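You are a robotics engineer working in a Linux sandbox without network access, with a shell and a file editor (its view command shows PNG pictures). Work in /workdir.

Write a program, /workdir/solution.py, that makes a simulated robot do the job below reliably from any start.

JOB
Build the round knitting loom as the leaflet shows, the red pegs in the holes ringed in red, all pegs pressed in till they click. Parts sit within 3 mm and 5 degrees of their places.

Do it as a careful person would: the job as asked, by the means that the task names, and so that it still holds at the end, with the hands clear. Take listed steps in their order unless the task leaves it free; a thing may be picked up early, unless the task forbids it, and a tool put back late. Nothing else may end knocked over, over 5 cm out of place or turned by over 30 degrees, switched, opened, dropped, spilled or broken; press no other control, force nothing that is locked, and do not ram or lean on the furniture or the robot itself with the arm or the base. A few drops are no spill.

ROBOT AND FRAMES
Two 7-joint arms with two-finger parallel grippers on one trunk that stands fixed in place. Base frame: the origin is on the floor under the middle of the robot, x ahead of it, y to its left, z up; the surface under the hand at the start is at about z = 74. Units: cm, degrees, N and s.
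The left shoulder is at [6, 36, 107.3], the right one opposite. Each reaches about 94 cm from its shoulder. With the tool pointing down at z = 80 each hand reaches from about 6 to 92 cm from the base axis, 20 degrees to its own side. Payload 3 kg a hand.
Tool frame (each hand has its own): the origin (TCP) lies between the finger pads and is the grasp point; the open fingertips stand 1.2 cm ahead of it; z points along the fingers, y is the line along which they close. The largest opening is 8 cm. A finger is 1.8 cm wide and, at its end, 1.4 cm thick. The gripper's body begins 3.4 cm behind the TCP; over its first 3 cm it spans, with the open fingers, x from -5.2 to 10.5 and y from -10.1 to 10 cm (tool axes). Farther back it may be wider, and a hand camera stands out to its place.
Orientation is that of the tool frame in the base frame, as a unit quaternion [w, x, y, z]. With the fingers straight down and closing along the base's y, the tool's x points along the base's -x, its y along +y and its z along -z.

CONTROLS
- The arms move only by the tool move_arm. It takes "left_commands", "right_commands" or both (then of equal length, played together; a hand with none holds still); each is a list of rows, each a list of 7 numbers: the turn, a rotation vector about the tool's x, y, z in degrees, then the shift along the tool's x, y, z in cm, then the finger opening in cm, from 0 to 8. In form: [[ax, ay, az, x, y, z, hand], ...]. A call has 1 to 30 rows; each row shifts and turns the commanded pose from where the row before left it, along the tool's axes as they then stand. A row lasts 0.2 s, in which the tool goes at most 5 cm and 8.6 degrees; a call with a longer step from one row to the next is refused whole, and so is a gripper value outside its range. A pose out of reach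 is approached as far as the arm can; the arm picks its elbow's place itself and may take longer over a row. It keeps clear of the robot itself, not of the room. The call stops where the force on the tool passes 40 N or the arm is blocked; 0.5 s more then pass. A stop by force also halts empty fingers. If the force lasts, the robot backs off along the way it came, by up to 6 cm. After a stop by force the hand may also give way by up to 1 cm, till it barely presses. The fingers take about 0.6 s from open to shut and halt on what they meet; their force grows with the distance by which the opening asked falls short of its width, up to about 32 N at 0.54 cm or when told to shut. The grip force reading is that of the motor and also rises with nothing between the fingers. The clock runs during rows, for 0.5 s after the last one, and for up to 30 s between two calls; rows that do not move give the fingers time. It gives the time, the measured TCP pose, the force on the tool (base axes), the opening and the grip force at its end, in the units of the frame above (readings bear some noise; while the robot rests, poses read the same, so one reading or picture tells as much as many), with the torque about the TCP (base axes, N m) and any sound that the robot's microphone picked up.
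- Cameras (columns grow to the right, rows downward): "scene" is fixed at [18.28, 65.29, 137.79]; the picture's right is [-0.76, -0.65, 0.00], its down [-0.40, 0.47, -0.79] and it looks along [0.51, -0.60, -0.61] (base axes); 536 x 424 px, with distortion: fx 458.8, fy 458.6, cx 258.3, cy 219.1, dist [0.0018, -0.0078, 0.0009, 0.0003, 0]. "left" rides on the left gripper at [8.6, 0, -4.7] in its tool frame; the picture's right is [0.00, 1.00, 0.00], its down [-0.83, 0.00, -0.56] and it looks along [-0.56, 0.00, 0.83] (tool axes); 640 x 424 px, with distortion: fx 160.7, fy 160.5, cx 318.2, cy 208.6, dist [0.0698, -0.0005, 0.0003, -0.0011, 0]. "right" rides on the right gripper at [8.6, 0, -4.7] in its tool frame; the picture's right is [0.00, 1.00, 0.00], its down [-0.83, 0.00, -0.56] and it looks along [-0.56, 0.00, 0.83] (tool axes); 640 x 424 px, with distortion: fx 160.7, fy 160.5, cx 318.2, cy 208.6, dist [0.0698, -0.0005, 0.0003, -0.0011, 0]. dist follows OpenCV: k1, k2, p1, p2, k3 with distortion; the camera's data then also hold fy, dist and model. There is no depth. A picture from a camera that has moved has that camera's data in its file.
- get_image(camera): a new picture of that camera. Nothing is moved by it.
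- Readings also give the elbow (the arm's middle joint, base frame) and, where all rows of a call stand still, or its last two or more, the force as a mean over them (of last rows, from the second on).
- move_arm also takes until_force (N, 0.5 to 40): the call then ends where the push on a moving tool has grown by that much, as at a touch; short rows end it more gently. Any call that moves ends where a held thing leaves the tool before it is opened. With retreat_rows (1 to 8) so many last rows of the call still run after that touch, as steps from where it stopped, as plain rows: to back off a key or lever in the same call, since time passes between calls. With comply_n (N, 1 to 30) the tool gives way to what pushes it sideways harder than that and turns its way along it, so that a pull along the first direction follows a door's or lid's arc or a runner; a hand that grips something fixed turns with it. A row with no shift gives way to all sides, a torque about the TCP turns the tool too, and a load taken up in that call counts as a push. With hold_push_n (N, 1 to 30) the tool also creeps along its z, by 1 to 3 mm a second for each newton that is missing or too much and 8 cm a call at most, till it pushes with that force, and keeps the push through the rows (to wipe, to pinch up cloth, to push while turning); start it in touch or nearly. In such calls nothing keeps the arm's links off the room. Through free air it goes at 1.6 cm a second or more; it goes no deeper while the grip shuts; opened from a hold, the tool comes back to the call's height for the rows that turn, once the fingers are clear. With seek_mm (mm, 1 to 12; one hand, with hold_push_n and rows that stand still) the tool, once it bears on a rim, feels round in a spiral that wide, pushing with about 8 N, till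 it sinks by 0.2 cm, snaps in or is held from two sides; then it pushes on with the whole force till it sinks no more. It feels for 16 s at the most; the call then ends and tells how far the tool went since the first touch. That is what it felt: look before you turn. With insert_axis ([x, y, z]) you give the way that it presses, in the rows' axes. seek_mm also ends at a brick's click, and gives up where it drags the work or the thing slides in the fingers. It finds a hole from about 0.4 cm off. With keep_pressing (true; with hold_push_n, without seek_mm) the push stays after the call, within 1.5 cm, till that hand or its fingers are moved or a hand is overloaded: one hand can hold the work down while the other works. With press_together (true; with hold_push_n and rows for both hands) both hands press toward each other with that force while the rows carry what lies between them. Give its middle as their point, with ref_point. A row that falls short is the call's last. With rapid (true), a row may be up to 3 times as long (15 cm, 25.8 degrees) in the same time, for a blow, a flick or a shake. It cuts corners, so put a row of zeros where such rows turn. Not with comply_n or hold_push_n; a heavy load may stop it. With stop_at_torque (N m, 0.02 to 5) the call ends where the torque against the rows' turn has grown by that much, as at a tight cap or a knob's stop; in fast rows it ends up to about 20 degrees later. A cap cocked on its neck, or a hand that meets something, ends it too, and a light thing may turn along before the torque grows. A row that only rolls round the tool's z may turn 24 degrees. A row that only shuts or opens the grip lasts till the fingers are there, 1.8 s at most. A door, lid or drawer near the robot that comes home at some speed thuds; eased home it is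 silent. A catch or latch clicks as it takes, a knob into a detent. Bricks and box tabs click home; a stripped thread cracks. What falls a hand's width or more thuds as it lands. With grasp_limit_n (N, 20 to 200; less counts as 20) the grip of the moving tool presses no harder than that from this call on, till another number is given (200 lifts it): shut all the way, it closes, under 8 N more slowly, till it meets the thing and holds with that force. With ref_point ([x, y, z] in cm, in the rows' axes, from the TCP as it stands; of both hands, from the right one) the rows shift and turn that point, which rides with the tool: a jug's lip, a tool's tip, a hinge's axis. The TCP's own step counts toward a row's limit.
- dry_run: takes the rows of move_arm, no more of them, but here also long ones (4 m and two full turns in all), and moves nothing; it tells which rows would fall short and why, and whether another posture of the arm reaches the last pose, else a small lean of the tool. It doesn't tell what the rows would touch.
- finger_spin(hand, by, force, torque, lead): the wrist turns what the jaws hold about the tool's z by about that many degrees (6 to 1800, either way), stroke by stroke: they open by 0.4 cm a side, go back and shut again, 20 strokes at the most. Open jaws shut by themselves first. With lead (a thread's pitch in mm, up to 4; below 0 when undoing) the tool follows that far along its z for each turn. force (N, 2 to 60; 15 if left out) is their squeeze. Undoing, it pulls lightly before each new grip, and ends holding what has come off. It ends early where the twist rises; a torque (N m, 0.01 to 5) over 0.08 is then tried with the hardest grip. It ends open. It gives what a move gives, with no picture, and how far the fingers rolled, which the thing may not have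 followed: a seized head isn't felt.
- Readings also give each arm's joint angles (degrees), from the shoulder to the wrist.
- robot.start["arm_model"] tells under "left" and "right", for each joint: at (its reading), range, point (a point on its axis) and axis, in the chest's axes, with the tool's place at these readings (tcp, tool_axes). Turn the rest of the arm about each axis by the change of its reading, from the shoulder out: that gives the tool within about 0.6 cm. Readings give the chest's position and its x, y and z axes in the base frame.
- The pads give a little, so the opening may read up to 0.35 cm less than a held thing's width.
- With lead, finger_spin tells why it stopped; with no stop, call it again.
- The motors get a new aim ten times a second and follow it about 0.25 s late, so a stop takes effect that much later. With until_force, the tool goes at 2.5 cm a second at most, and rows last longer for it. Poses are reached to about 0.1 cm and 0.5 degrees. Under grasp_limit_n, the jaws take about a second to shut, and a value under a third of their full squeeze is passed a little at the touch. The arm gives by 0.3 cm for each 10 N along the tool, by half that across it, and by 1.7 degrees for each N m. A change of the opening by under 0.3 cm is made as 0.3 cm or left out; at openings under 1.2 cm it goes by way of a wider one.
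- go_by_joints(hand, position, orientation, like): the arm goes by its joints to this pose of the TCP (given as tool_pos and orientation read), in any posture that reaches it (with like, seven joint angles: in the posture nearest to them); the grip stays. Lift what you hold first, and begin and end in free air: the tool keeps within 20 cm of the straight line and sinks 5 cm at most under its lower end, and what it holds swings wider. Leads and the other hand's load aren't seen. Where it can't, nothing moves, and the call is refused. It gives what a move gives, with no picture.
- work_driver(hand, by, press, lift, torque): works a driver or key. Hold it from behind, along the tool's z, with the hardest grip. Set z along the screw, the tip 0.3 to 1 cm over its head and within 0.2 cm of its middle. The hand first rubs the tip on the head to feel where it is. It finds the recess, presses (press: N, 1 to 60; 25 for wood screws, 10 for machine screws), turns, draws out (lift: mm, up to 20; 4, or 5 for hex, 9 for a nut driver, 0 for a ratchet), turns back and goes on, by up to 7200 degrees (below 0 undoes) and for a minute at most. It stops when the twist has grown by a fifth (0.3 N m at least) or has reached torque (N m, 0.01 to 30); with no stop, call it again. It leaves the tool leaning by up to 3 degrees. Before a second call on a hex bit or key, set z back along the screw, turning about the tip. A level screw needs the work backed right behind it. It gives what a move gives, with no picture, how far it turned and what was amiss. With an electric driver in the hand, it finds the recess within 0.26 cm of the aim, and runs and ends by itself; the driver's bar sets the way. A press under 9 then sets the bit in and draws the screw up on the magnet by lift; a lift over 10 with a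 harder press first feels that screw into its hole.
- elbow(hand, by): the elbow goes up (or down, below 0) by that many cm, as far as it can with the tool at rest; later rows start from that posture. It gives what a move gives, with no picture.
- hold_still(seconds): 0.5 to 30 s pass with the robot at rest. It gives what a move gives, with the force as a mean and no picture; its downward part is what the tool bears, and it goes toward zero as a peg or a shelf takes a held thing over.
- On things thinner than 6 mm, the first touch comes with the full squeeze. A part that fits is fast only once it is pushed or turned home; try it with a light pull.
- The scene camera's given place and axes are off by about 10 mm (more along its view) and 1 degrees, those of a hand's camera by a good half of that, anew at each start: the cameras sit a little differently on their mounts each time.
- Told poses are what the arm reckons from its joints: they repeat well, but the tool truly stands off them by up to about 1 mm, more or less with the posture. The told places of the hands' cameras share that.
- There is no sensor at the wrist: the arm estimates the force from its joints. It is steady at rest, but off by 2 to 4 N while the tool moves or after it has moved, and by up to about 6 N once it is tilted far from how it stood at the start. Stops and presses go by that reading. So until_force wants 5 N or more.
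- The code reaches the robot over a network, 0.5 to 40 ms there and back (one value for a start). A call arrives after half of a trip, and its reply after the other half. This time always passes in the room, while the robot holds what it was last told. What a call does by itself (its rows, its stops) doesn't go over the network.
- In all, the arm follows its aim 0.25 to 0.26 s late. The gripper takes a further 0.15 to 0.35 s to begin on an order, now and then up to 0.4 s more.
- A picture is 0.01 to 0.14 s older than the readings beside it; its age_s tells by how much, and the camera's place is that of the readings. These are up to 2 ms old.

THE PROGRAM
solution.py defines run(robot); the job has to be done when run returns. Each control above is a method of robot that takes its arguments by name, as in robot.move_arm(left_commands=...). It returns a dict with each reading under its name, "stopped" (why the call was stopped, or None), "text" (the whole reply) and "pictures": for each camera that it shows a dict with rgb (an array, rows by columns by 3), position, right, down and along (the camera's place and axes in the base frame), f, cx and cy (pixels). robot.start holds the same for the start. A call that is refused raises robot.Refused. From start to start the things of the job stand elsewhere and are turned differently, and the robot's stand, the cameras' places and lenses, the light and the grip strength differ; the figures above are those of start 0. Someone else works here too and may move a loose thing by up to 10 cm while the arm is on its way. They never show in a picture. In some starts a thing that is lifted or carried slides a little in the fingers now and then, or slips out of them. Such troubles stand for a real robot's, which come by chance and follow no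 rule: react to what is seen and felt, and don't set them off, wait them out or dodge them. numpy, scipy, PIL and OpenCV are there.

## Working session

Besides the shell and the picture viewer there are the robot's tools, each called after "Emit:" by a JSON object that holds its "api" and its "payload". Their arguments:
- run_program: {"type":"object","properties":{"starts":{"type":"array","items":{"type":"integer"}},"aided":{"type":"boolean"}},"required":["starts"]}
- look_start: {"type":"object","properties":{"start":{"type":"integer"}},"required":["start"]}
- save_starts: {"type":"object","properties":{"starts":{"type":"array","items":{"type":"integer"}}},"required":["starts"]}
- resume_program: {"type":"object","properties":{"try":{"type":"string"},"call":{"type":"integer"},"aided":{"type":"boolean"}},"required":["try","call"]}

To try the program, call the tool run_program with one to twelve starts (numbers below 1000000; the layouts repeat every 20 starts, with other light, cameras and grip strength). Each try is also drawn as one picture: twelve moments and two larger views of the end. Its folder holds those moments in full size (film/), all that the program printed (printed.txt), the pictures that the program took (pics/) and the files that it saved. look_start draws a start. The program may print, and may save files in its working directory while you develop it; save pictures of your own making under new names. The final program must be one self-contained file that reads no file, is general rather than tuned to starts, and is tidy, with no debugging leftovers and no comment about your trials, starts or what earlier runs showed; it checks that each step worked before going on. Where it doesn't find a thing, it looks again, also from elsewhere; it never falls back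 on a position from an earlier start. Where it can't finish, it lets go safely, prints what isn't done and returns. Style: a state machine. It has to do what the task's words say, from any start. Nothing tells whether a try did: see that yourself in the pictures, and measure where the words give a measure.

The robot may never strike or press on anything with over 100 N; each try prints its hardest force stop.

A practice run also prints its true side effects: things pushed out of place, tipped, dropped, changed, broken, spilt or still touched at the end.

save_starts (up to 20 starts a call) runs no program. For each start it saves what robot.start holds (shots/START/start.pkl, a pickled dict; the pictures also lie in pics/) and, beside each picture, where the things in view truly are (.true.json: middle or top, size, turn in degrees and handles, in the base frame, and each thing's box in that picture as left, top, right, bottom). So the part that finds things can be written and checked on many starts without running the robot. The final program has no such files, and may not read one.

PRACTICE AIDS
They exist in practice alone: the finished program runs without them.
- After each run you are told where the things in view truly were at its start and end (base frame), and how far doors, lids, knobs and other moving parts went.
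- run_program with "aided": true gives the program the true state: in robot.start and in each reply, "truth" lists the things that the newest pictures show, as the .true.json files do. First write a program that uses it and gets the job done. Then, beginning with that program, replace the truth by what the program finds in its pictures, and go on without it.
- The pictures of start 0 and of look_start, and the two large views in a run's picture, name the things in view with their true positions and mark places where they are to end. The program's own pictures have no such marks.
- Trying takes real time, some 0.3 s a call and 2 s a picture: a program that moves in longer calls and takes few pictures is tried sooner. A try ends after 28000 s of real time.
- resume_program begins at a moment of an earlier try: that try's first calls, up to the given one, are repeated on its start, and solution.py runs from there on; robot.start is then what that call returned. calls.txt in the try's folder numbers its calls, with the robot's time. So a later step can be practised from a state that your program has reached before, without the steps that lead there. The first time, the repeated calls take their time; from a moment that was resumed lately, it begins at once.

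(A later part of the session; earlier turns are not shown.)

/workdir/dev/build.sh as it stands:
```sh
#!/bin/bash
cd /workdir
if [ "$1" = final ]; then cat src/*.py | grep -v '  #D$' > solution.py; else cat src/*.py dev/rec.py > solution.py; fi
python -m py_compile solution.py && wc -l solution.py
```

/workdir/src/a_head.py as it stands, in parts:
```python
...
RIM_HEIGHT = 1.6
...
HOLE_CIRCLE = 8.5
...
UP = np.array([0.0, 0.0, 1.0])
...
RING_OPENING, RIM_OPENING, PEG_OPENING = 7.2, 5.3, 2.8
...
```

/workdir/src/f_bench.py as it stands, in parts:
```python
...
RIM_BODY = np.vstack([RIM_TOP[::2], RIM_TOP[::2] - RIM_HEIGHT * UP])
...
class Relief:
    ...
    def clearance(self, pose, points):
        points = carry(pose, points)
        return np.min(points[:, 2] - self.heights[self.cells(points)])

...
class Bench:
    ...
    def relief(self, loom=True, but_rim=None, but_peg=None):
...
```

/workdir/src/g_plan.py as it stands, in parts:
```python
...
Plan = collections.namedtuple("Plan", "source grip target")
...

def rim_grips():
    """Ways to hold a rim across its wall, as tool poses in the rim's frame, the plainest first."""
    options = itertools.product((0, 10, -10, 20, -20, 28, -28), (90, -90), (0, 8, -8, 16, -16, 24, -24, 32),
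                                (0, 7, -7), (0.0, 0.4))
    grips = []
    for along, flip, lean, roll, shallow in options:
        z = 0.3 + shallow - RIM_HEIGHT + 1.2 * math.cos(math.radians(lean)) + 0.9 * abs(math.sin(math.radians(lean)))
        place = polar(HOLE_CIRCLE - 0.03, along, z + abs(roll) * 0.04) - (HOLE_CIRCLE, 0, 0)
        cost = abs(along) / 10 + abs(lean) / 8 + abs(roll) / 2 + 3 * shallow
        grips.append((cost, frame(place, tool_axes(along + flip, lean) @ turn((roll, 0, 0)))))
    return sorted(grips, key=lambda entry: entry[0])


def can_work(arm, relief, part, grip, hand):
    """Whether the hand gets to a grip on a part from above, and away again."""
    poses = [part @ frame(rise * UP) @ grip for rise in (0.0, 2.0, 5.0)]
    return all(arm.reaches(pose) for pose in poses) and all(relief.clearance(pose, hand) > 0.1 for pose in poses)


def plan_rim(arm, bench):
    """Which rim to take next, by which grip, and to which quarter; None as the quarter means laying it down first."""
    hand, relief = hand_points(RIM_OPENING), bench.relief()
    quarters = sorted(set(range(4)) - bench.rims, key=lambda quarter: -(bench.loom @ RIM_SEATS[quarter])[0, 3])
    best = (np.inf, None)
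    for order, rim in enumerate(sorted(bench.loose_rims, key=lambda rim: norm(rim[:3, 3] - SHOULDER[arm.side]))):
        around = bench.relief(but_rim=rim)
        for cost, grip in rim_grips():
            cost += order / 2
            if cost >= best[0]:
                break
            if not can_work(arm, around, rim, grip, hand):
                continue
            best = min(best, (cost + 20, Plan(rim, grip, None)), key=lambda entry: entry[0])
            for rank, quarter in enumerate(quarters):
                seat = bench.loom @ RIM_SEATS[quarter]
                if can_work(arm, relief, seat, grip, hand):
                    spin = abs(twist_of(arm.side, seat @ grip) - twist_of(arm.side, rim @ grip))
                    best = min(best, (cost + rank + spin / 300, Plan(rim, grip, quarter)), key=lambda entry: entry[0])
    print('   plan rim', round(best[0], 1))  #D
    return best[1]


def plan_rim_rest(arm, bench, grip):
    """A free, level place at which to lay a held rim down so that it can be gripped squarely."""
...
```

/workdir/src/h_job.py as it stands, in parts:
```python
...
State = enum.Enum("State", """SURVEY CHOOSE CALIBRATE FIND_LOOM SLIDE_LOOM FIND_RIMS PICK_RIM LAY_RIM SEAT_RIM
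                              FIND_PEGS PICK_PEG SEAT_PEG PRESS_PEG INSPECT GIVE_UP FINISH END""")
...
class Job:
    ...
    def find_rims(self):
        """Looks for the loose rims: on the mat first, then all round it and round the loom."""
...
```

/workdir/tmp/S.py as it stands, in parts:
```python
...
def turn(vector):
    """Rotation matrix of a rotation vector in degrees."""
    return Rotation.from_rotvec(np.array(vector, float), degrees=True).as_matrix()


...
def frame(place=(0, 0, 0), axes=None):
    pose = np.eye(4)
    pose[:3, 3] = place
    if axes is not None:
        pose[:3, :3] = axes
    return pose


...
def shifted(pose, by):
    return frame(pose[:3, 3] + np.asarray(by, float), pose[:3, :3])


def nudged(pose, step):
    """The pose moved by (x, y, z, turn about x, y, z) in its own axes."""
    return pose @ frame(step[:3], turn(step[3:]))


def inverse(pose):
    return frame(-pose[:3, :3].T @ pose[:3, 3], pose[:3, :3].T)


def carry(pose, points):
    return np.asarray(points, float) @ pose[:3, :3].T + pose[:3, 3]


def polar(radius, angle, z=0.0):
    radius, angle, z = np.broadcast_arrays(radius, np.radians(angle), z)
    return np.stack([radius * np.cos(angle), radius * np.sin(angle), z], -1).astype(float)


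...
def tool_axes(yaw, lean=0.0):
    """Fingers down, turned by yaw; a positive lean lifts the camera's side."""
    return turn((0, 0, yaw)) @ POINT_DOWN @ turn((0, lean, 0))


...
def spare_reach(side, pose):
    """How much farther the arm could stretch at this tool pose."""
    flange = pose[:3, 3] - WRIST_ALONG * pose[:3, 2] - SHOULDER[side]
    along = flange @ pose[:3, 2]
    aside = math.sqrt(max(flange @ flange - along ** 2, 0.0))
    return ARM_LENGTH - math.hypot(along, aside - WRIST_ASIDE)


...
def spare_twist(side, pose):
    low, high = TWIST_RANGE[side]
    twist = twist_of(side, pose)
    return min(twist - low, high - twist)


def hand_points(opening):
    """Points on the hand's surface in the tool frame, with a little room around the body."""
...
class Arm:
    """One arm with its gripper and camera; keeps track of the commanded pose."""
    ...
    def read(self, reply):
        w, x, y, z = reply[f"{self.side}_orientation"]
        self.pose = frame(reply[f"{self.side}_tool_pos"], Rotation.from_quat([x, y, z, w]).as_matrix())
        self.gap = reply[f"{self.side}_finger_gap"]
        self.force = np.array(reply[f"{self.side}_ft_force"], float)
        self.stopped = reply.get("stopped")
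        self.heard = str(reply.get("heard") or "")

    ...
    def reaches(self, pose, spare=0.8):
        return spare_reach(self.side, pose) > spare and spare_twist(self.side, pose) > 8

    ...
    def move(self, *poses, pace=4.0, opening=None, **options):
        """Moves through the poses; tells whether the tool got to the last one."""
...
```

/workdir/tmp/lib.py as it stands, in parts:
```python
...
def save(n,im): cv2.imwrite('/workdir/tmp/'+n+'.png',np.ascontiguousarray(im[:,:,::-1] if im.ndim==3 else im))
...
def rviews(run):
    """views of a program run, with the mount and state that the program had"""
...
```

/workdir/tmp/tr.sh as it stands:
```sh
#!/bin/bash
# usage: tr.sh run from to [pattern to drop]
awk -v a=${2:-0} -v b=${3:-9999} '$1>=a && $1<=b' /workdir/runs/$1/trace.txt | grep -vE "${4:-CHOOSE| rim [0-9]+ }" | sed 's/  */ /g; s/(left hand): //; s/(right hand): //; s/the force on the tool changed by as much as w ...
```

```bash
cd /workdir; cat src/h_job.py; cat tmp/lib.py
```

```text
# ---------------------------------------------------------------- the state machine

State = enum.Enum("State", """SURVEY CHOOSE CALIBRATE FIND_LOOM SLIDE_LOOM FIND_RIMS PICK_RIM LAY_RIM SEAT_RIM
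                              FIND_PEGS PICK_PEG SEAT_PEG PRESS_PEG INSPECT GIVE_UP FINISH END""")
PATIENCE = 8


class Job:
    """Each state is a method that does one step, checks it and names the next state."""

    def __init__(self, robot):
        self.left, self.right = Arm(robot, "left"), Arm(robot, "right")
        self.arm = None
        self.bench = Bench()
        self.plan = self.in_hand = self.load = None
        self.overview = None
        self.sited = set()
        self.visits = collections.Counter()
        self.after_finding = State.CHOOSE

    def run(self):
        state, best = State.SURVEY, 0
        while state is not State.END:
            built = len(self.bench.rims) + len(self.bench.clicked)
            if built > best:
                best = built
                self.visits.clear()
            self.visits[state] += 1
            if self.visits[state] > PATIENCE and state not in (State.CHOOSE, State.FINISH):
                state = State.GIVE_UP
            print(state.name)  #D
            state = getattr(self, state.name.lower())()

    # Helpers shared by the states.

    def use(self, arm):
        """Makes an arm the working one, with the other out of its way."""
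        if arm is not self.arm:
            self.arm = self.left if arm is self.right else self.right
            self.travel(self.arm.rest)
            self.arm = arm
        return arm

    def travel(self, goal, opening=None):
        """Takes the working hand and its load to a pose in free air."""
        arm = self.arm
        points = hand_points(max(arm.gap, opening or 0))
        if self.load is not None:
            points = np.vstack([points, carry(self.in_hand, self.load)])
        for _ in range(3):
            if arm.move(*route(arm, self.bench.relief(), goal, points), opening=opening):
                return True
            print('   travel missed', np.round(goal[:3, 3], 1), np.round(arm.pose[:3, 3], 1))  #D
            if self.load is not None and arm.gap < 0.7:
                break
            if arm.stopped:
                arm.move(shifted(arm.pose, 3 * UP), pace=1.5)
        return False

    def look_at(self, target, height, back=5.0, turned=0.0):
        """A picture of a place from above, or None if the arm cannot get there."""
        pose = viewpoint(self.arm, self.bench.relief(), np.asarray(target, float), height, back, turned)
        if pose is None or not self.travel(pose):
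            return None
        return self.look()

    def look(self):
        view = self.arm.look()
        if self.load is not None:
            view.hide(carry(view.tool @ self.in_hand, self.load))
        return view

    def take(self, pose, way_in, opening, gaps):
        """Comes down on a grip and shuts the fingers; tells whether they hold the part."""
        arm = self.arm
        arm.move(shifted(pose, way_in), pace=2.0, opening=opening, until_force=10)
        arm.aim = arm.pose if arm.stopped else arm.aim
        if not arm.stopped and arm.move(pose, pace=0.5, until_force=9) or norm((arm.pose - pose)[:3, 3]) < 0.25:
            arm.grip(0)
            print('   gripped', arm.gap, arm.force, np.round((arm.pose - pose)[:3, 3], 2))  #D
            if arm.holds(gaps):
                return True
            arm.release(opening)
        arm.move(shifted(arm.pose, 2 * way_in), pace=2.0)
        return False

    def let_go(self, opening, rise):
        self.arm.release(opening)
        self.load = None
        self.arm.move(shifted(self.arm.pose, rise * UP), pace=2.5)

    def read_overview(self):
        bench, view = self.bench, self.overview
        bench.leaflet = find_leaflet(view)
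        bench.mat = find_slab(view, MAT_HALF, MAT_Z, np.array([70.0, 38.0]), 24)
        bench.holder = find_holder(view, np.array([70.0, -25.0]), 24)
        centre = find_ring(view, np.array([68.0, 5.0]), 28)
        if centre is None or bench.mat is None or bench.holder is None:
            return False
        if bench.loom is None or not self.left.calibrated:
            bench.loom = frame(centre)
        fronts = [carry(bench.mat, rectangle(*MAT_HALF)), carry(bench.holder, rectangle(*HOLDER_HALF)), centre + circle(9, 16)]
        bench.edge = find_table_edge(view, np.vstack(fronts)[:, 0].min())
        print('   survey', bench.edge, [None if p is None else (np.round(p[:2, 3], 1), round(bearing(p[:, 0]))) for p in (bench.leaflet, bench.mat, bench.holder)])  #D
        return True

    # States.

    def survey(self):
        """Looks over the whole table."""
        arm = self.use(self.left)
        axes = tool_axes(0, -8)
        eye = np.array([40.0, (8, -4, 22)[(self.visits[State.SURVEY] - 1) % 3], 112.0])
        self.travel(frame(eye - axes @ CAMERA_PLACE, axes))
        self.overview = arm.look()
        return State.CHOOSE if self.read_overview() else State.SURVEY

    def choose(self):
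        """Takes the steps in the leaflet's order."""
        bench = self.bench
        phase = "rims" if len(bench.rims) < 4 else "pegs"
        if not self.left.calibrated:
            return State.CALIBRATE
        if phase not in self.sited:
            return State.SLIDE_LOOM
        if not self.right.calibrated:
            return State.CALIBRATE
        if phase == "rims":
            return State.PICK_RIM if bench.loose_rims else State.FIND_RIMS
        if bench.pegs - bench.clicked:
            return State.PRESS_PEG
        if len(bench.pegs) < 16:
            return State.FIND_PEGS if None in bench.stock.values() else State.PICK_PEG
        return State.INSPECT

    def calibrate(self):
        """Learns from the bare ring how a hand's camera sits, and where the ring is."""
        arm = self.use(self.right if self.left.calibrated else self.left)
        bench, views, poses = self.bench, [], []
        for turned, height, back in ((0, 20, 3), (65, 15, 8), (-65, 15, 8)):
            view = self.look_at(bench.loom[:3, 3], height, back, turned)
            pose = view and sight_ring(view, bench.loom[:3, 3], bearing((poses or [bench.loom])[0][:, 0]))
            if pose is None:
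                return State.SURVEY if arm is self.left else State.FIND_LOOM
            views.append(view)
            poses.append(pose)
        result = calibrate(views, poses)
        if result is None:
            return State.CALIBRATE
        arm.mount, ring = result
        arm.calibrated = True
        bench.loom = along_grain(views, ring)
        if arm is self.left:
            self.overview.remount(arm.mount)
            self.read_overview()
        return State.CHOOSE

    def find_loom(self):
        """Looks for a loom that is no longer where it was."""
        if not self.arm.calibrated:
            self.use(self.left)
        bench, centre = self.bench, self.bench.loom[:3, 3]
        for turned, height, offset in ((0, 25, (0, 0, 0)), (40, 22, (0, 9, 0)), (-40, 22, (0, -9, 0)), (0, 22, (-9, 0, 0))):
            view = self.look_at(centre + offset, height, 4, turned)
            if view and bench.find_loom(view, centre + offset, 14):
                if norm(bench.loom[:3, 3] - centre) > 1.0:
                    self.sited.clear()
                following, self.after_finding = self.after_finding, State.CHOOSE
                return following
        return State.FIND_LOOM

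    def slide_loom(self):
        """Draws the loom to where the arms have reach and room for the next step, if it is not there."""
        bench = self.bench
        phase = "rims" if len(bench.rims) < 4 else "pegs"
        site = loom_site(bench, phase)
        pose = None if site is None or bench.pegs else plan_slide(self.left, bench, site)
        if pose is None:
            self.sited.add(phase)
            return State.CHOOSE
        arm, before = self.use(self.left), bench.loom
        self.travel(shifted(pose, 9 * UP), RING_OPENING)
        if not bench.follow_loom(self.look()):
            return State.FIND_LOOM
        pose = shifted(pose, (bench.loom - before)[:3, 3])
        if not self.take(pose, 3.5 * UP, RING_OPENING, RING_GAP):
            return State.FIND_LOOM
        start = arm.pose
        arm.move(shifted(pose, site - bench.loom[:3, 3]), pace=1.0, until_force=20)
        bench.loom = shifted(bench.loom, (arm.pose - start)[:3, 3] * (1, 1, 0))
        self.let_go(RING_OPENING, 9)
        return State.SLIDE_LOOM if bench.follow_loom(self.look()) else State.FIND_LOOM

    def find_rims(self):
        """Looks for the loose rims: on the mat first, then all round it and round the loom."""
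        self.use(self.left)
        bench = self.bench
        bench.loose_rims = []
        spots = list(carry(bench.mat, [(-5, 0, 0), (13, 0, 0), (4, 16, 0), (4, -16, 0), (-14, 0, 0)]))
        spots += [bench.loom[:3, 3] + (x, y, 0) for x, y in ((0, 0), (0, -14), (-10, 14))]
        for count, spot_ in enumerate(spots):
            view = self.look_at(spot_, 19, 4, (0, 35, -35)[(self.visits[State.FIND_RIMS] - 1) % 3])
            if view:
                bench.note_rims(view, spot_, 16)
            if count and len(bench.loose_rims) + len(bench.rims) >= 4:
                break
        return State.CHOOSE

    def pick_rim(self):
        arm, bench = self.use(self.left), self.bench
        self.plan = plan_rim(arm, bench)
        if self.plan is None:
            return State.FIND_RIMS
        rim, grip, _ = self.plan
        self.travel(shifted(rim @ grip, 6.5 * UP), RIM_OPENING)
        found = bench.note_rims(arm.look(), rim[:3, 3], 12)
        found = [other for other in found if norm((other - rim)[:3, 3]) < 1.5 and norm(turn_vector(inverse(rim) @ other)) < 15]
        if not found:
            return State.FIND_RIMS
        rim = found[0]
        print('   rim at', np.round(rim[:3, 3], 2), np.round(rim[:3, 2], 2), round(bearing(rim[:, 0])), 'grip', np.round(grip[:3, 3], 1), np.round(tilt_and_yaw(grip)[0]), self.plan.target)  #D
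        if not self.take(rim @ grip, 2.6 * rim[:3, 2], RIM_OPENING, RIM_GAP):
            return State.FIND_RIMS
        bench.loose_rims = [other for other in bench.loose_rims if other is not rim]
        self.in_hand, self.load = inverse(grip), RIM_BODY
        arm.move(shifted(rim @ grip, 3 * UP), pace=1.0)
        return State.LAY_RIM if self.plan.target is None else State.SEAT_RIM

    def measure_held_rim(self):
        """Sees how the rim sits in the fingers; gives the picture, or None if the rim is gone."""
        arm = self.arm
        if not arm.holds(RIM_GAP):
            return None
        view = arm.look()
        rim, agreeing = fit(view, view.tool @ self.in_hand, RIM_MARKS, (0.3, 0.4, 0.15, 2, 1, 3), (0.8, 0.4, 0.3))
        print('   held rim', agreeing, np.round(np.r_[(inverse(view.tool @ self.in_hand) @ rim)[:3, 3], turn_vector(inverse(view.tool @ self.in_hand) @ rim)], 2))  #D
        if agreeing >= 4:
            self.in_hand = inverse(view.tool) @ rim
        view.hide(carry(view.tool @ self.in_hand, self.load))
        return view

    def lay_rim(self):
        """Lays the held rim on the mat, to take it again by a better grip."""
        arm, bench = self.arm, self.bench
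        rest = plan_rim_rest(arm, bench, inverse(self.in_hand))
        if rest is None:
            return State.GIVE_UP
        self.travel(shifted(rest @ inverse(self.in_hand), 3 * UP))
        if self.measure_held_rim():
            arm.move(shifted(rest @ inverse(self.in_hand), -0.2 * UP), pace=0.5, until_force=7)
            bench.loose_rims.append(rest)
        self.let_go(RIM_OPENING, 6)
        return State.CHOOSE

    def seat_rim(self):
        """Lowers the held rim onto its two dowels."""
        arm, bench, quarter = self.arm, self.bench, self.plan.target
        self.travel(bench.loom @ RIM_SEATS[quarter] @ frame((1.0, 0, 5.5)) @ inverse(self.in_hand))
        view = self.measure_held_rim()
        if view is None:
            self.let_go(RIM_OPENING, 3)
            return State.FIND_RIMS
        if not bench.follow_loom(view):
            self.after_finding = State.SEAT_RIM
            return State.FIND_LOOM
        seat = bench.loom @ RIM_SEATS[quarter]

        def holding(out, up):
            return seat @ frame((out, 0, up)) @ inverse(self.in_hand)

        out = 0.3 if bench.rims & {(quarter - 1) % 4, (quarter + 1) % 4} else 0.0
        arm.move(holding(out, 2.4), pace=2.0, until_force=10)
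        arm.aim = arm.pose
        arm.move(holding(out, 2.2), holding(out, 1.4), holding(0, 1.4), holding(0, -0.3), pace=0.3, until_force=20)
        height = (inverse(seat) @ arm.pose @ self.in_hand)[2, 3]
        print('   rim height', round(height, 2), arm.force, np.round((inverse(seat) @ arm.pose @ self.in_hand)[:2, 3], 2))  #D
        if height > 0.3:
            arm.move(shifted(arm.pose, 3 * UP), pace=1.0)
            return State.SEAT_RIM
        self.let_go(RIM_OPENING, 8)
        view = self.look()
        bench.rims.add(quarter)
        bench.follow_loom(view)
        seat = bench.loom @ RIM_SEATS[quarter]
        rim, agreeing = fit(view, seat, RIM_MARKS, (0.3, 0.3, 0.3, 1, 1, 2), (0.6, 0.3))
        print('   rim seated', agreeing, np.round((inverse(seat) @ rim)[:3, 3], 2))  #D
        if agreeing < 3 or norm((inverse(seat) @ rim)[:3, 3]) > 0.4:
            bench.rims.remove(quarter)
            return State.FIND_RIMS
        return State.CHOOSE

    def find_pegs(self):
        self.use(self.right)
        bench = self.bench
        centre = bench.holder[:3, 3]
        view = self.look_at(centre, 23, 2, (0, 35, -35)[(self.visits[State.FIND_PEGS] - 1) % 3])
        return State.CHOOSE if view and bench.find_pegs(view, centre, 13) else State.FIND_PEGS

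    def pick_peg(self):
        arm, bench = self.use(self.right), self.bench
        hole = min(set(range(16)) - bench.pegs, key=lambda hole: (colour_for(hole) != "red", hole))
        self.plan = plan_peg(arm, bench, hole)
        if self.plan is None:
            return State.FIND_PEGS
        (place, yaw), grip, _ = self.plan
        self.travel(level(*carry(bench.holder, HOLDER_PLACES[place] + PEG_HOVER * UP), yaw) @ grip, PEG_OPENING)
        view = arm.look()
        if not bench.follow_holder(view):
            return State.FIND_PEGS
        print('   head', head_colour(view, bench.holder, HOLDER_PLACES[place]))  #D
        peg = level(*carry(bench.holder, HOLDER_PLACES[place]), yaw)
        if not self.take(peg @ grip, 3.8 * UP, PEG_OPENING, PEG_GAP):
            return State.FIND_PEGS
        del bench.stock[place]
        self.in_hand, self.load = inverse(arm.pose) @ peg, PEG_BODY
        self.in_hand[1, 3] = 0.0
        arm.move(shifted(peg @ grip, 3 * UP), pace=1.0)
        return State.SEAT_PEG

    def seat_peg(self):
        """Puts the held peg into its hole and presses it till it clicks."""
        arm, bench, (hole, yaw) = self.arm, self.bench, self.plan.target

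        def holding(up):
            return level(*carry(bench.loom, LOOM_PLACES[hole] + up * UP), yaw) @ inverse(self.in_hand)

        self.travel(holding(PEG_HOVER))
        if not arm.holds(PEG_GAP):
            self.let_go(PEG_OPENING, 3)
            return State.GIVE_UP
        view = arm.look()
        peg, contrast = fit_peg(view, view.tool @ self.in_hand, (0.8, 0.15, 1.0, 15))
        change = inverse(view.tool @ self.in_hand) @ peg  #D
        print('   held peg', round(contrast, 2), 'head', np.round(change[:3, 3], 2), 'tip', np.round(carry(change, (0, 0, -6.5)) + 6.5 * UP, 2))  #D
        self.in_hand = inverse(view.tool) @ peg
        view.hide(carry(peg, self.load))
        if not bench.follow_loom(view):
            self.after_finding = State.SEAT_PEG
            return State.FIND_LOOM
        arm.move(holding(3.1), pace=2.0)
        arm.aim = arm.pose
        arm.move(holding(2.9), holding(1.0), pace=0.3, until_force=10)
        left = (arm.pose - holding(0))[2, 3]
        print('   entered', round(left, 2), arm.force)  #D
        if left > 1.7:
            arm.send([[0.0] * 6] * 3, hold_push_n=8, seek_mm=5, insert_axis=list(map(float, -self.in_hand[:3, 2])))
            arm.aim = arm.pose
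            left = (arm.pose - holding(0))[2, 3]
            print('   sought', round(left, 2), arm.force, np.round((arm.pose - holding(0))[:2, 3], 2), arm.heard)  #D
            if left > 1.9:
                arm.move(shifted(arm.pose, 3 * UP), pace=1.0)
                return State.SEAT_PEG
        home = shifted(arm.aim, -left * UP)
        for beyond in (0.6, 1.5):
            if not arm.heard:
                arm.move(shifted(home, -beyond * UP), pace=0.3, until_force=24)
                print('   pressed', round((arm.pose - holding(0))[2, 3], 2), arm.force, repr(arm.heard))  #D
        if arm.heard:
            bench.clicked.add(hole)
        elif (arm.pose - home)[2, 3] > 0.5:
            arm.move(shifted(arm.pose, 3 * UP), pace=1.0)
            return State.SEAT_PEG
        bench.pegs.add(hole)
        self.let_go(PEG_OPENING, 4.5)
        return State.CHOOSE

    def press_peg(self):
        """Presses a peg that has not clicked, with the shut fingers on its head."""
        arm, bench = self.use(self.right), self.bench
        hole = min(bench.pegs - bench.clicked)
        top = carry(bench.loom, LOOM_PLACES[hole])
        axes = tool_axes(bearing(top - SHOULDER[arm.side]))
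        self.travel(frame(top + 6 * UP, axes), 0.0)
        if not bench.follow_loom(self.look()):
            return State.FIND_LOOM
        top = carry(bench.loom, LOOM_PLACES[hole])
        arm.move(frame(top + 3.8 * UP, axes), frame(top + 0.2 * UP, axes), pace=0.3, until_force=28)
        print('   pressed head', round(arm.pose[2, 3] - 1.2 - top[2], 2), arm.force, repr(arm.heard))  #D
        if arm.heard or self.visits[State.PRESS_PEG] > 1:
            bench.clicked.add(hole)
        arm.move(frame(top + 5 * UP, axes), pace=2.0)
        return State.CHOOSE

    def inspect(self):
        """Checks from above that every hole has a peg of its colour."""
        bench = self.bench
        view = self.look_at(bench.loom[:3, 3], 22, 3)
        if not view or not bench.follow_loom(view):
            return State.FIND_LOOM
        print('   inspect', ''.join((head_colour(view, bench.loom, LOOM_PLACES[hole]) or '-')[0] for hole in range(16)))  #D
        return State.FINISH

    def give_up(self):
        return State.FINISH

    def finish(self):
        """Takes the hands clear and tells what is not done."""
        bench = self.bench
        self.travel(self.arm.rest)
        missing = {"rims": 4 - len(bench.rims), "pegs": 16 - len(bench.clicked)}
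        print("Not done:" if any(missing.values()) else "Done: the loom is built.",
              ", ".join(f"{count} {name} are not seated" for name, count in missing.items() if count))
        return State.END


def run(robot):
    Job(robot).run()
import sys, pickle, glob, json, numpy as np, cv2, importlib.util, os
np.set_printoptions(precision=2,suppress=True,linewidth=200)
src=''.join(open(f).read() for f in sorted(glob.glob('/workdir/src/*.py')))
open('/workdir/tmp/S.py','w').write(src)
sys.path.insert(0,'/workdir/tmp')
import S
from S import *
def save(n,im): cv2.imwrite('/workdir/tmp/'+n+'.png',np.ascontiguousarray(im[:,:,::-1] if im.ndim==3 else im))
def grid(ims,nc):
    h=max(i.shape[0] for i in ims); w=max(i.shape[1] for i in ims)
    ims=[np.pad(i if i.ndim==3 else np.dstack([i]*3),((0,h-i.shape[0]),(0,w-i.shape[1]),(0,0))) for i in ims]
    while len(ims)%nc: ims.append(ims[0]*0)
    return np.vstack([np.hstack(ims[k:k+nc]) for k in range(0,len(ims),nc)])
def loadrec(d):
    L=pickle.load(open(f'/workdir/runs/{d}/rec.pkl','rb'))
    for n,kw,r in L:
        for c,p in (r.get('pictures') or {}).items(): p['rgb']=cv2.imdecode(p['rgb'],1)
    return L
def views(d):
    L=loadrec(d); out=[]; last=L[0][2]; tt={h:table_tone(View(last['pictures'][h],last[h+'_tool_pos'],8.0,np.zeros(6))) for h in ('left','right')}
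    for i,(n,kw,r) in enumerate(L):
        if n=='get_image':
            h=kw['camera']
            if h=='scene': continue
            v=mkview(r['pictures'][h],last[h+'_tool_pos'],last[h+'_finger_gap'],np.zeros(6),tt[h]); v.side=h; v.truth=r.get('truth'); v.call=i; v.pic=r['pictures'][h]
            out.append(v)
        elif 't' in r: last=r
    return out
def startview(s,h):
    d=pickle.load(open(f'/workdir/shots/{s}/start.pkl','rb'))
    v=mkview(d['pictures'][h],d[h+'_tool_pos'],8.0,np.zeros(6),table_tone(View(d['pictures'][h],d[h+'_tool_pos'],8.0,np.zeros(6)))); v.side=h; v.pic=d['pictures'][h]
    th={}
    for c in ('scene','left','right'):
        for t in json.load(open(f'/workdir/shots/{s}/pics/000_{c}.true.json'))['things']: th[(t['name'],tuple(t['centre']))]=t
    v.truth=list(th.values())
    return v
def named(v,n): return [t for t in v.truth if t['name']==n]
def true_rim(t):
    a=t['yaw']+90; return level(*(np.array(t['centre'])-polar(7.54,a,-0.8)),a)
def zoom(im,f): return cv2.resize(im,None,fx=f,fy=f,interpolation=cv2.INTER_CUBIC)
def dots(im,uv,f=1,col=(0,255,0),r=1,o=(0,0)):
    for u in np.reshape(uv,(-1,2)):
        if np.all(np.abs(u)<5000): cv2.circle(im,(int(round((u[0]-o[0]+.5)*f-.5)),int(round((u[1]-o[1]+.5)*f-.5))),r,col,-1 if r<3 else 1)
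    return im

def mkview(p,pos,gap,mount,tt):
    v=View(p,pos,gap,mount,tt); v.rgb=np.ascontiguousarray(p['rgb'][...,:3]); v.args=(p,pos,gap); v.tt=tt; return v
def withmount(v,m):
    w=mkview(*v.args,m,v.tt)
    for k in ('side','truth','call','pic'): setattr(w,k,getattr(v,k,None))
    return w
def rect(v,pose,half,cell):
    return cv2.remap(v.rgb,v.project(carry(pose,square_grid(half,cell))).astype(np.float32),None,cv2.INTER_LINEAR)
def g8(a): return np.uint8(np.clip(a,0,1)*255)
def calviews(run):
    f=f'/workdir/runs/{run}/mounts.pkl'
    V=views(run)
    if not os.path.exists(f):
        M={}
        for h,idx in (('left',(2,3,4)),('right',(7,8,9))):
            c=find_ring(V[idx[0]],np.array([65,5,0.]),25); yaw=0; P=[]
            for i in idx: P.append(sight_ring(V[i],c,yaw)); yaw=bearing(P[0][:,0])
            M[h]=calibrate([V[i] for i in idx],P)
        pickle.dump(M,open(f,'wb'))
    M=pickle.load(open(f,'rb'))
    return [withmount(v,M[v.side][0]) for v in V],M
def ruled(im,c,half,cell,step=5):
    im=im.copy()
    for k in range(-200,200,step):
        p=int(round((k-c[0]+half)/cell)); q=int(round((k-c[1]+half)/cell))
        cv2.line(im,(p,0),(p,6),(0,255,0)); cv2.line(im,(0,q),(6,q),(0,255,0))
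        if k%10==0: cv2.putText(im,str(k),(p-8,18),0,0.35,(0,255,0)); cv2.putText(im,str(k),(8,q+4),0,0.35,(0,255,0))
    return im
def rviews(run):
    """views of a program run, with the mount and state that the program had"""
    L=loadrec(run); out={}; last=L[0][2]
    for i,(n,kw,r) in enumerate(L):
        if n=='get_image' and 'state' in r:
            h=kw['camera']; st=r['state']
            v=mkview(r['pictures'][h],last[h+'_tool_pos'],last[h+'_finger_gap'],st['mount'],st['tone']); v.side=h; v.truth=r.get('truth') or []; v.call=i; v.st=st; v.gap=last[h+'_finger_gap']
            v.bench=Bench(); vars(v.bench).update(st['bench']); out[i]=v
        elif 't' in r: last=r
    return out
def label(im,t): im=np.ascontiguousarray(im).copy(); cv2.putText(im,str(t),(3,14),0,0.5,(0,255,0)); return im
def events(run):
    """jumps of things in the truth between calls"""
    L=loadrec(run); prev=None
    for i,(n,kw,r) in enumerate(L):
        T=r.get('truth')
        if not T: continue
        cur=[(t['name'],np.array(t['centre']),t['yaw'],t['tilt']) for t in T]
        if prev is not None:
            hands=[np.array(last[h+'_tool_pos']) for h in ('left','right')]+[np.array(r[h+'_tool_pos']) for h in ('left','right') if 't' in r]
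            for nme,c,y,tl in cur:
                d=min([(norm(c-q[1]),k) for k,q in enumerate(prev) if q[0]==nme] or [(99,0)])
                if d[0]>0.8 and min(norm(c-h) for h in hands)>4.5: print(run,i,nme,c,y,tl,'nearest before',prev[d[1]][1:])
        prev=cur
        if 't' in r: last=r
```

```bash
cd /workdir; ls runs; tmp/tr.sh 011_start57 0 999 'CHOOSE' | tail -70
```

```text
002_start0
003_start0
004_start0
005_start0
006_start0
007_start0
008_start21
008_start23
009_start40
010_start40
010_start41
011_start43
011_start44
011_start47
011_start49
011_start57
011_start58
 40 rim height 0.01 [-2.3 0.7 7. ] [-0.07 -0.08]
 44 follow 17 / 17 [61.84 5.58 75.66] 89.9
 44 rim seated 6 [0. 0.05 0.05]
 44 PICK_RIM
 44 plan rim 0.4
 46 rim 322 [66.6 26.4] 0.94 6
 46 rim 382 [75.7 29.4] 0.95 6
 46 rim at [67.95 31.44 76.76] [ 0.01 -0. 1. ] 1 grip [-0. 0. -0.1] [ 0. -0. 0.] 0
 49 gripped 3.86 [ 0. 0. -0.1] [ 0.05 -0.01 -0.04]
 50 SEAT_RIM
 52 held rim 6 [-0.01 0.05 0.05 -0.01 -0.78 1.3 ]
 52 follow 11 / 12 [62.03 5.68 75.65] 89.8
 54 rim height -0.0 [-4.6 -0.7 8.3] [-0. 0.02]
 58 follow 19 / 19 [62.01 5.68 75.65] 89.9
 58 rim seated 6 [-0.01 0.01 -0.02]
 58 PICK_RIM
 58 plan rim 0.2
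 60 rim 325 [75.4 29.9] 0.88 6
 60 rim 212 [85.7 31.6] 0.44 5
 60 rim at [77.44 34.01 76.85] [0.01 0.01 1. ] -8 grip [-0. 0. -0.1] [ 0. -0. 0.] 2
 63 gripped 3.86 [-0.3 0. 1.1] [ 0.02 0.04 -0.06]
 64 SEAT_RIM
 66 held rim 6 [ 0.05 0.02 0.01 0.71 -0.34 1.48]
 66 follow 13 / 14 [61.78 5.73 75.7 ] 89.9
 68 rim height 0.0 [-1.8 0.8 7.3] [ 0.02 -0.01]
 72 follow 20 / 20 [61.83 5.7 75.68] 89.9
 72 rim seated 6 [ 0. -0.01 -0.01]
 72 PICK_RIM
 72 plan rim inf
 72 FIND_RIMS
 74 rim 369 [67.2 11.8] 0.93 6
 76 rim 233 [85.6 31.3] 0.74 6
 76 PICK_RIM
 76 plan rim inf
 76 FIND_RIMS
 78 rim 371 [67.2 11.9] 0.69 4
 80 rim 234 [85.5 31.4] 0.76 6
 80 PICK_RIM
 80 plan rim inf
 80 FIND_RIMS
 82 rim 274 [67. 11.7] 0.95 5
 84 rim 249 [85.5 31.2] 0.77 6
 84 PICK_RIM
 84 plan rim inf
 84 FIND_RIMS
 86 rim 358 [67.3 11.7] 0.95 6
 88 rim 237 [85.6 31.3] 0.72 6
 88 PICK_RIM
 88 plan rim inf
 88 FIND_RIMS
 90 rim 372 [67.3 11.9] 0.67 4
 92 rim 239 [85.6 31.4] 0.77 6
 92 PICK_RIM
 92 plan rim inf
 92 FIND_RIMS
 94 rim 280 [67. 11.6] 0.94 6
 96 rim 252 [85.5 31.2] 0.77 6
 96 PICK_RIM
 96 plan rim inf
 96 FIND_RIMS
 98 rim 378 [67.2 11.8] 0.95 6
 100 rim 242 [85.6 31.3] 0.76 6
 100 PICK_RIM
 100 plan rim inf
 100 FIND_RIMS
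 102 rim 373 [67.3 11.9] 0.68 4
 104 rim 241 [85.6 31.4] 0.76 6
 104 GIVE_UP
 104 FINISH
 105 Not done: 1 rims are not seated, 16 pegs are not seated
```

```bash
cd /workdir; cat > tmp/t57.py <<'E'
from lib import *
R=rviews('011_start57')
v=R[84]
b=v.bench
print([ (t['name'],t['centre'],t['yaw'],t['tilt'],t.get('size')) for t in v.truth if 'rim' in t['name'] or 'mat' in t['name'] or 'leaf' in t['name'] or 'manual' in t['name']])
print(b.leaflet, b.mat, b.loom)
rims=find_rims(v,carry(b.mat,(13,0,0)),16)
for r in rims: print(r)
save('a',np.hstack([v.rgb,R[60].rgb]))
E
cd tmp; python t57.py
```

```text
[('quarter rim', [69.5, 5.6, 76.5], -91.0, 0, [14.6, 5.7, 1.6]), ('quarter rim', [62.0, 13.3, 76.5], -1.0, 0, [14.6, 5.7, 1.6]), ('quarter rim', [61.8, -1.8, 76.5], 179.0, 0, [14.6, 5.7, 1.6]), ('quarter rim', [85.5, 36.0, 75.8], -90.0, 24, [14.6, 5.7, 1.6])]
[[ 0.98 -0.18  0.   90.4 ]
 [ 0.18  0.98  0.   -7.  ]
 [ 0.    0.    1.   74.  ]
 [ 0.    0.    0.    1.  ]] [[ 1.   -0.03  0.   69.6 ]
 [ 0.03  1.    0.   31.2 ]
 [ 0.    0.    1.   75.2 ]
 [ 0.    0.    0.    1.  ]] [[ 0.   -1.    0.   61.83]
 [ 1.    0.    0.    5.7 ]
 [ 0.    0.    1.   75.7 ]
 [ 0.    0.    0.    1.  ]]
   rim 249 [85.5 31.2] 0.77 6
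[[ 0.93 -0.01  0.36 86.61]
 [ 0.02  1.   -0.02 36.01]
 [-0.36  0.02  0.93 76.21]
 [ 0.    0.    0.    1.  ]]
```

View /workdir/tmp/a.png

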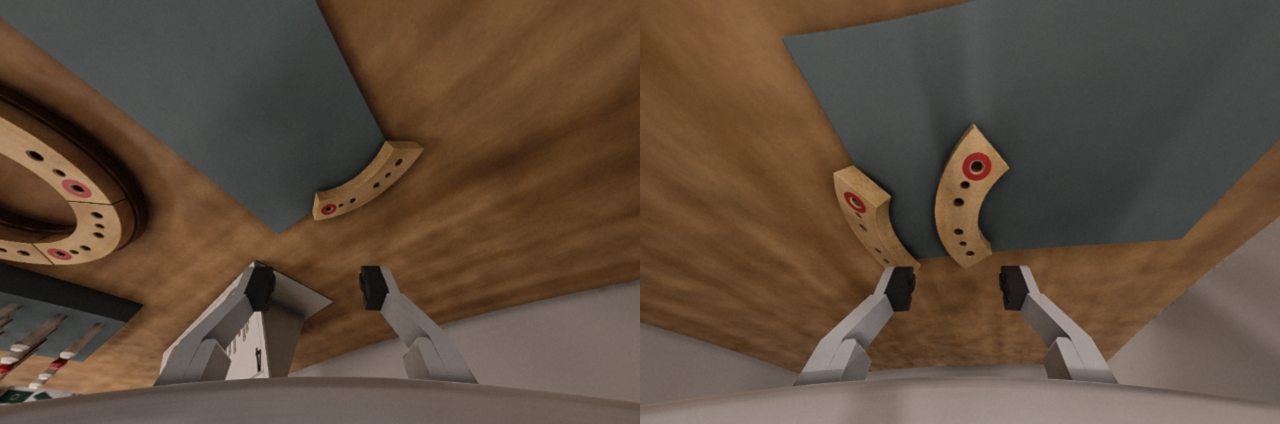

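```bash
cd /workdir; cat > tmp/t57.py <<'E'
from lib import *
R=rviews('011_start57')
v=R[84]
b=v.bench
rim=find_rims(v,carry(b.mat,(13,0,0)),16)[0]
b.loose_rims=[rim]
around=b.relief(but_rim=rim); hand=hand_points(RIM_OPENING)
out=[]
for along,flip,lean,roll,shallow in itertools.product((0,10,-10,20,-20,28,-28,35,-35),(90,-90),range(-40,41,8),(0,7,-7,13,-13),(0,0.4)):
    z = 0.3 + shallow - RIM_HEIGHT + 1.2 * math.cos(math.radians(lean)) + 0.9 * abs(math.sin(math.radians(lean)))
    place = polar(HOLE_CIRCLE - 0.03, along, z + abs(roll) * 0.04) - (HOLE_CIRCLE, 0, 0)
    g=frame(place, tool_axes(along + flip, lean) @ turn((roll, 0, 0)))
    poses=[rim@frame(r*UP)@g for r in (0,2,5)]
    sr=[spare_reach('left',p) for p in poses]; cl=[around.clearance(p,hand) for p in poses]
    if sr[0]>0.8 and min(cl)>0.1: print(along,flip,lean,roll,shallow,np.round(sr,1),np.round(cl,1),round(spare_twist('left',poses[0])))
E
cd tmp; python t57.py | head -70; cd ..; for s in 43 44 47 49 58; do echo == $s; grep -E "held peg|sought|missed|tight|GIVE|FIND_|PRESS|inspect" runs/011_start$s/trace.txt | awk '!/held peg/ || 1' | sed 's/  */ /g' | awk '/held peg/{n++; gsub(/[][]/," "); m=0; for(i=6;i<=12;i++){ if($i+0>0.15||$i+0<-0.15) m=1}; if(m||$4<0.6) print; next}{print}' | cut -c1-110; done
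```

```text
   rim 249 [85.5 31.2] 0.77 6
20 90 40 13 0 [ 0.9  0.5 -0.2] [0.8 2.8 5.7] 7
20 90 40 13 0.4 [ 0.8  0.4 -0.3] [1.2 3.2 6.1] 7
20 -90 -40 -13 0 [ 0.9  0.5 -0.2] [0.2 2.  4.8] 141
20 -90 -40 -13 0.4 [ 0.8  0.4 -0.3] [0.6 2.4 5.2] 141
28 90 32 13 0 [1.6 1.1 0.4] [1.  2.8 5.8] 1
28 90 32 13 0.4 [1.5 1.  0.3] [1.3 3.3 6.5] 1
28 90 40 7 0 [ 0.9  0.5 -0.3] [0.8 2.7 5.5] 2
28 90 40 13 0 [2.6 2.2 1.5] [1.  2.9 6.1] 0
28 90 40 13 0.4 [2.5 2.1 1.4] [1.3 3.3 6.4] 0
28 -90 -40 -7 0 [ 0.9  0.5 -0.3] [0.4 2.3 5.1] 146
28 -90 -40 -13 0 [2.6 2.2 1.5] [0.9 2.7 5.5] 148
28 -90 -40 -13 0.4 [2.5 2.1 1.4] [1.3 3.1 5.9] 148
28 -90 -32 -13 0 [1.6 1.1 0.4] [1.  2.8 5.8] 147
28 -90 -32 -13 0.4 [1.5 1.  0.3] [1.3 3.3 6.5] 147
-28 90 -32 13 0 [ 1.2  0.7 -0. ] [0.6 2.5 5.3] 56
-28 90 -32 13 0.4 [ 1.1  0.6 -0.2] [1.  2.9 5.7] 56
-28 -90 32 -13 0 [ 1.2  0.7 -0. ] [0.9 2.7 5.7] 92
-28 -90 32 -13 0.4 [ 1.1  0.6 -0.2] [1.2 3.1 6.1] 92
-28 -90 40 -13 0 [2.1 1.7 1. ] [0.9 2.7 5.7] 92
-28 -90 40 -13 0.4 [2.  1.6 0.9] [1.2 3.2 6.2] 92
35 90 24 13 0 [1.5 1.  0.2] [1.2 3.  5.9] -5
35 90 24 13 0.4 [1.4 0.9 0.1] [1.5 3.4 6.2] -5
35 90 32 7 0 [1.2 0.8 0. ] [1.2 3.  5.9] -4
35 90 32 7 0.4 [ 1.1  0.7 -0.1] [1.6 3.4 6.3] -4
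35 90 32 13 0 [2.8 2.4 1.6] [1.1 3.  5.9] -6
35 90 32 13 0.4 [2.7 2.3 1.5] [1.5 3.4 6.3] -6
35 90 40 7 0 [2.5 2.1 1.4] [1.1 3.  5.8] -4
35 90 40 7 0.4 [2.4 2.  1.3] [1.5 3.4 6.2] -4
35 90 40 13 0 [4.  3.6 2.9] [1.1 3.  5.9] -6
35 90 40 13 0.4 [3.9 3.5 2.8] [1.5 3.3 6.3] -6
35 -90 -40 -7 0 [2.5 2.1 1.4] [1.  2.9 5.7] 152
35 -90 -40 -7 0.4 [2.4 2.  1.3] [1.4 3.3 6.1] 152
35 -90 -40 -13 0 [4.  3.6 2.9] [1.1 3.  5.9] 154
35 -90 -40 -13 0.4 [3.9 3.5 2.8] [1.5 3.3 6.3] 154
35 -90 -32 -7 0 [1.2 0.8 0. ] [1.2 3.  5.9] 152
35 -90 -32 -7 0.4 [ 1.1  0.7 -0.1] [1.6 3.4 6.3] 152
35 -90 -32 -13 0 [2.8 2.4 1.6] [1.1 3.  5.9] 154
35 -90 -32 -13 0.4 [2.7 2.3 1.5] [1.5 3.4 6.3] 154
35 -90 -24 -13 0 [1.5 1.  0.2] [1.2 3.  5.9] 153
35 -90 -24 -13 0.4 [1.4 0.9 0.1] [1.5 3.4 6.2] 153
-35 90 -32 13 0 [2.4 2.  1.2] [1.  2.8 5.7] 62
-35 90 -32 13 0.4 [2.3 1.9 1.1] [1.3 3.2 6.1] 62
-35 90 -24 13 0 [ 1.2  0.7 -0.1] [1.  2.9 5.7] 61
-35 90 -24 13 0.4 [ 1.1  0.6 -0.2] [1.4 3.2 6.1] 61
-35 -90 24 -13 0 [ 1.2  0.7 -0.1] [1.  2.9 5.7] 87
-35 -90 24 -13 0.4 [ 1.1  0.6 -0.2] [1.4 3.2 6.1] 87
-35 -90 32 -13 0 [2.4 2.  1.2] [1.  2.8 5.7] 86
-35 -90 32 -13 0.4 [2.3 1.9 1.1] [1.3 3.2 6.1] 86
-35 -90 40 -7 0 [1.9 1.5 0.8] [0.8 2.7 5.5] 88
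-35 -90 40 -7 0.4 [1.9 1.4 0.7] [1.2 3.1 5.9] 88
-35 -90 40 -13 0 [3.5 3.1 2.5] [1.  2.8 5.8] 85
-35 -90 40 -13 0.4 [3.5 3.1 2.4] [1.3 3.2 6.2] 85
== 43
 19 travel missed [ 38. 51.1 102. ] [ 38. 51.3 101.7]
 26 FIND_RIMS
 60 FIND_RIMS
 102 FIND_PEGS
 127 held peg 1.0 head   0.06 0. -0.12  tip   0.16 0. -0.12 
 200 sought 0.9 [ 0.5 -0.8 0.4] [ 0.04 -0.12] 
 257 sought 0.81 [ 1.6 -0.3 0.2] [ 0.07 -0.04] 
 333 inspect rwwwrwwwrwwwrwww
== 44
 16 FIND_RIMS
 77 FIND_PEGS
 147 sought 0.87 [ 0.7 -0.7 0.5] [ 0.04 -0.03] 
 201 held peg 0.48 head  0.04 0. 0.02  tip  -0.06 0. 0.03 
 215 held peg 0.52 head   0.01 0.03 -0.03  tip  -0.04 0.03 -0.02 
 229 held peg 0.58 head  -0.02 0.08 0.   tip  -0.02 0.08 0.  
 243 held peg 0.49 head   0.06 0.01 -0.12  tip   0.1 0.01 -0.12 
 246 sought 0.69 [ 0.1 0.4 -0.9] [-0.03 -0.02] 
 308 inspect rwwwr-wwrwwwrwww
== 47
 25 FIND_RIMS
 95 FIND_PEGS
 179 sought 0.8 [0.3 0.1 3.1] [-0.01 -0.07] 
 205 held peg 0.59 head  -0.18 -0.02 0.11  tip  -0.17 -0.02 0.11 
 208 sought 0.89 [ 0.4 -1.4 1.4] [0.15 0.05] 
 220 held peg 0.51 head  -0.11 0.02 -0.01  tip  -0.08 0.02 -0.01 
 248 held peg 0.76 head  -0.22 -0.01 0.01  tip  -0.12 -0.01 0.01 
 262 held peg 0.76 head  -0.22 -0.04 -0.4   tip  -0.14 -0.04 -0.4  
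 265 sought 0.92 [-0.6 -0.9 1.2] [-0.03 0.03] 
 291 held peg 0.82 head   0.01 -0.01 -0.   tip  -0.24 -0.01 0.  
 294 sought 0.84 [-2. 0.4 3.4] [-0.11 0.01] 
 309 sought 0.77 [-1.2 -0.8 2. ] [ 0.01 -0.05] 
 313 FIND_PEGS
 326 sought 0.75 [ 0.8 -1.5 2.9] [-0.06 -0.08] 
 332 inspect r-wwrwwwrwwwrww-
== 49
 25 FIND_RIMS
 95 FIND_PEGS
 106 held peg 0.99 head  -0.03 0.01 -0.29  tip   0.01 0.01 -0.29 
 120 held peg 0.99 head   0.06 -0.05 -0.48  tip   0.12 -0.05 -0.48 
 123 sought 0.78 [-0.1 -0.8 -0.2] [-0.06 -0.06] 
 135 FIND_LOOM
 167 held peg 0.68 head  -0.01 0.04 0.02  tip  -0.16 0.04 0.03 
 195 held peg 0.63 head  -0.03 0.08 -0.26  tip   0.11 0.08 -0.26 
 198 sought 0.48 [1.8 0.2 1.4] [ 0.03 -0.04] 
 210 held peg 0.52 head   0.06 -0. -0.19  tip   0.08 -0. -0.19 
 213 sought 0.59 [ 0.3 -0.3 0.3] [-0.01 0.04] 
 225 held peg 0.63 head  -0.16 0.03 0.05  tip  -0.12 0.03 0.05 
 239 held peg 0.55 head  -1.1 -0.01 0.   tip  -0.15 -0.01 0.07 
 242 sought 1.08 [1.2 0.5 0.8] [0.18 0.14] 
 254 held peg 0.62 head  -0.14 0.02 0.18  tip  -0.18 0.02 0.18 
 299 sought 0.79 [ 0.5 -0.6 0.4] [0.03 0.01] 
 311 held peg 0.85 head  -0.14 0.01 -0.43  tip  -0.06 0.01 -0.43 
 325 held peg 0.77 head  -0.17 0.01 0.02  tip  -0.19 0.01 0.03 
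 333 inspect -wwwrwwwrwwwrwww
== 58
 16 FIND_RIMS
 63 FIND_RIMS
 96 FIND_PEGS
 166 sought 0.83 [-0.8 0.9 1.4] [ 0.02 -0.02] 
 208 held peg 0.63 head  -0.17 0. 0.02  tip  -0.12 0. 0.03 
 222 held peg 0.6 head  -0.14 -0.03 0.02  tip  -0.16 -0.03 0.03 
 236 held peg 0.56 head  -0.02 0.02 0.02  tip  -0.11 0.02 0.03 
 250 held peg 0.79 head  -0.18 0.01 -0.45  tip  -0.22 0.01 -0.45 
 264 held peg 0.76 head  -0.45 -0.05 0.07  tip  -0.18 -0.05 0.07 
 324 sought 0.82 [-0.7 0.8 2.5] [ 0.04 -0.07] 
 331 inspect r-wwrwwwrwwwrwww
```

```bash
cd /workdir; python - <<'E'
import re
p='src/g_plan.py'; s=open(p).read()
a=s.index('def rim_grips():'); b=s.index('def can_work')
s=s[:a]+'''def rim_grips():
    """Ways to hold a rim across its wall, the plainest first: a cost, and two tool poses in the rim's frame.

    The fingers shut at the first pose, which may be rolled; as the rim settles between them it becomes the second.
    """
    options = itertools.product((0, 10, -10, 20, -20, 28, -28, 34, -34), (90, -90), range(-40, 41, 8),
                                (0, 7, -7, 13, -13), (0.0, 0.4))
    grips = []
    for along, flip, lean, roll, shallow in options:
        z = 0.3 + shallow - RIM_HEIGHT + 1.2 * math.cos(math.radians(lean)) + 0.9 * abs(math.sin(math.radians(lean)))
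        place = polar(HOLE_CIRCLE - 0.03, along, z + abs(roll) * 0.03) - (HOLE_CIRCLE, 0, 0)
        settled = frame(place, tool_axes(along + flip, lean))
        cost = abs(along) / 10 + abs(lean) / 8 + abs(roll) / 2 + 3 * shallow
        grips.append((cost, nudged(settled, (0, 0, 0, roll, 0, 0)), settled))
    return sorted(grips, key=lambda entry: entry[0])


'''+s[b:]
s=s.replace('''        for cost, grip in rim_grips():
            cost += order / 2
            if cost >= best[0]:
                break
            if not can_work(arm, around, rim, grip, hand):
                continue
            best = min(best, (cost + 20, Plan(rim, grip, None)), key=lambda entry: entry[0])
''','''        for cost, first, grip in grips:
            cost += order / 2
            if cost >= best[0]:
                break
            if not can_work(arm, around, rim, first, hand):
                continue
            best = min(best, (cost + 20, Plan((rim, first), grip, None)), key=lambda entry: entry[0])
''')
s=s.replace("Plan(rim, grip, quarter)), key","Plan((rim, first), grip, quarter)), key")
s=s.replace("    hand, relief = hand_points(RIM_OPENING), bench.relief()\n    quarters","    hand, relief, grips = hand_points(RIM_OPENING), bench.relief(), rim_grips()\n    quarters")
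open(p,'w').write(s)
p='src/h_job.py'; s=open(p).read()
s=s.replace("        rim, grip, _ = self.plan\n","        rim, grip = self.plan.source\n")
s=s.replace("self.in_hand, self.load = inverse(grip), RIM_BODY","self.in_hand, self.load = inverse(self.plan.grip), RIM_BODY")
s=s.replace("arm.move(shifted(rim @ grip, 3 * UP), pace=1.0)\n        return State.LAY","arm.move(shifted(rim @ grip, 3 * UP), pace=1.0)\n        return State.LAY")
open(p,'w').write(s)
E
dev/build.sh; cat > tmp/t57.py <<'E'
from lib import *
import time
R=rviews('011_start57')
v=R[84]
b=v.bench
rim=find_rims(v,carry(b.mat,(13,0,0)),16)[0]
b.loose_rims=[rim]
class A: side='left'
A.reaches=lambda p,spare=0.8: Arm.reaches(A,p,spare)
t=time.time(); p=plan_rim(A,b); print(p,time.time()-t)
print(plan_rim_rest(A,b,p.grip))
E
cd tmp; python t57.py
```

```text
1476 solution.py
   rim 249 [85.5 31.2] 0.77 6
   plan rim 14.5
Plan(source=(array([[ 0.93, -0.01,  0.36, 86.61],
       [ 0.02,  1.  , -0.02, 36.01],
       [-0.36,  0.02,  0.93, 76.21],
       [ 0.  ,  0.  ,  0.  ,  1.  ]]), array([[ 0.47,  0.74,  0.48, -1.48],
       [ 0.7 , -0.64,  0.3 , -4.74],
       [ 0.53,  0.19, -0.83,  0.58],
       [ 0.  ,  0.  ,  0.  ,  1.  ]])), grip=array([[ 0.47,  0.83,  0.3 , -1.48],
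       [ 0.7 , -0.56,  0.44, -4.74],
       [ 0.53,  0.  , -0.85,  0.58],
       [ 0.  ,  0.  ,  0.  ,  1.  ]]), target=1) 0.11904740333557129
[[-1.    0.03  0.   59.68]
 [-0.03 -1.    0.   28.85]
 [ 0.    0.    1.   76.8 ]
 [ 0.    0.    0.    1.  ]]
```

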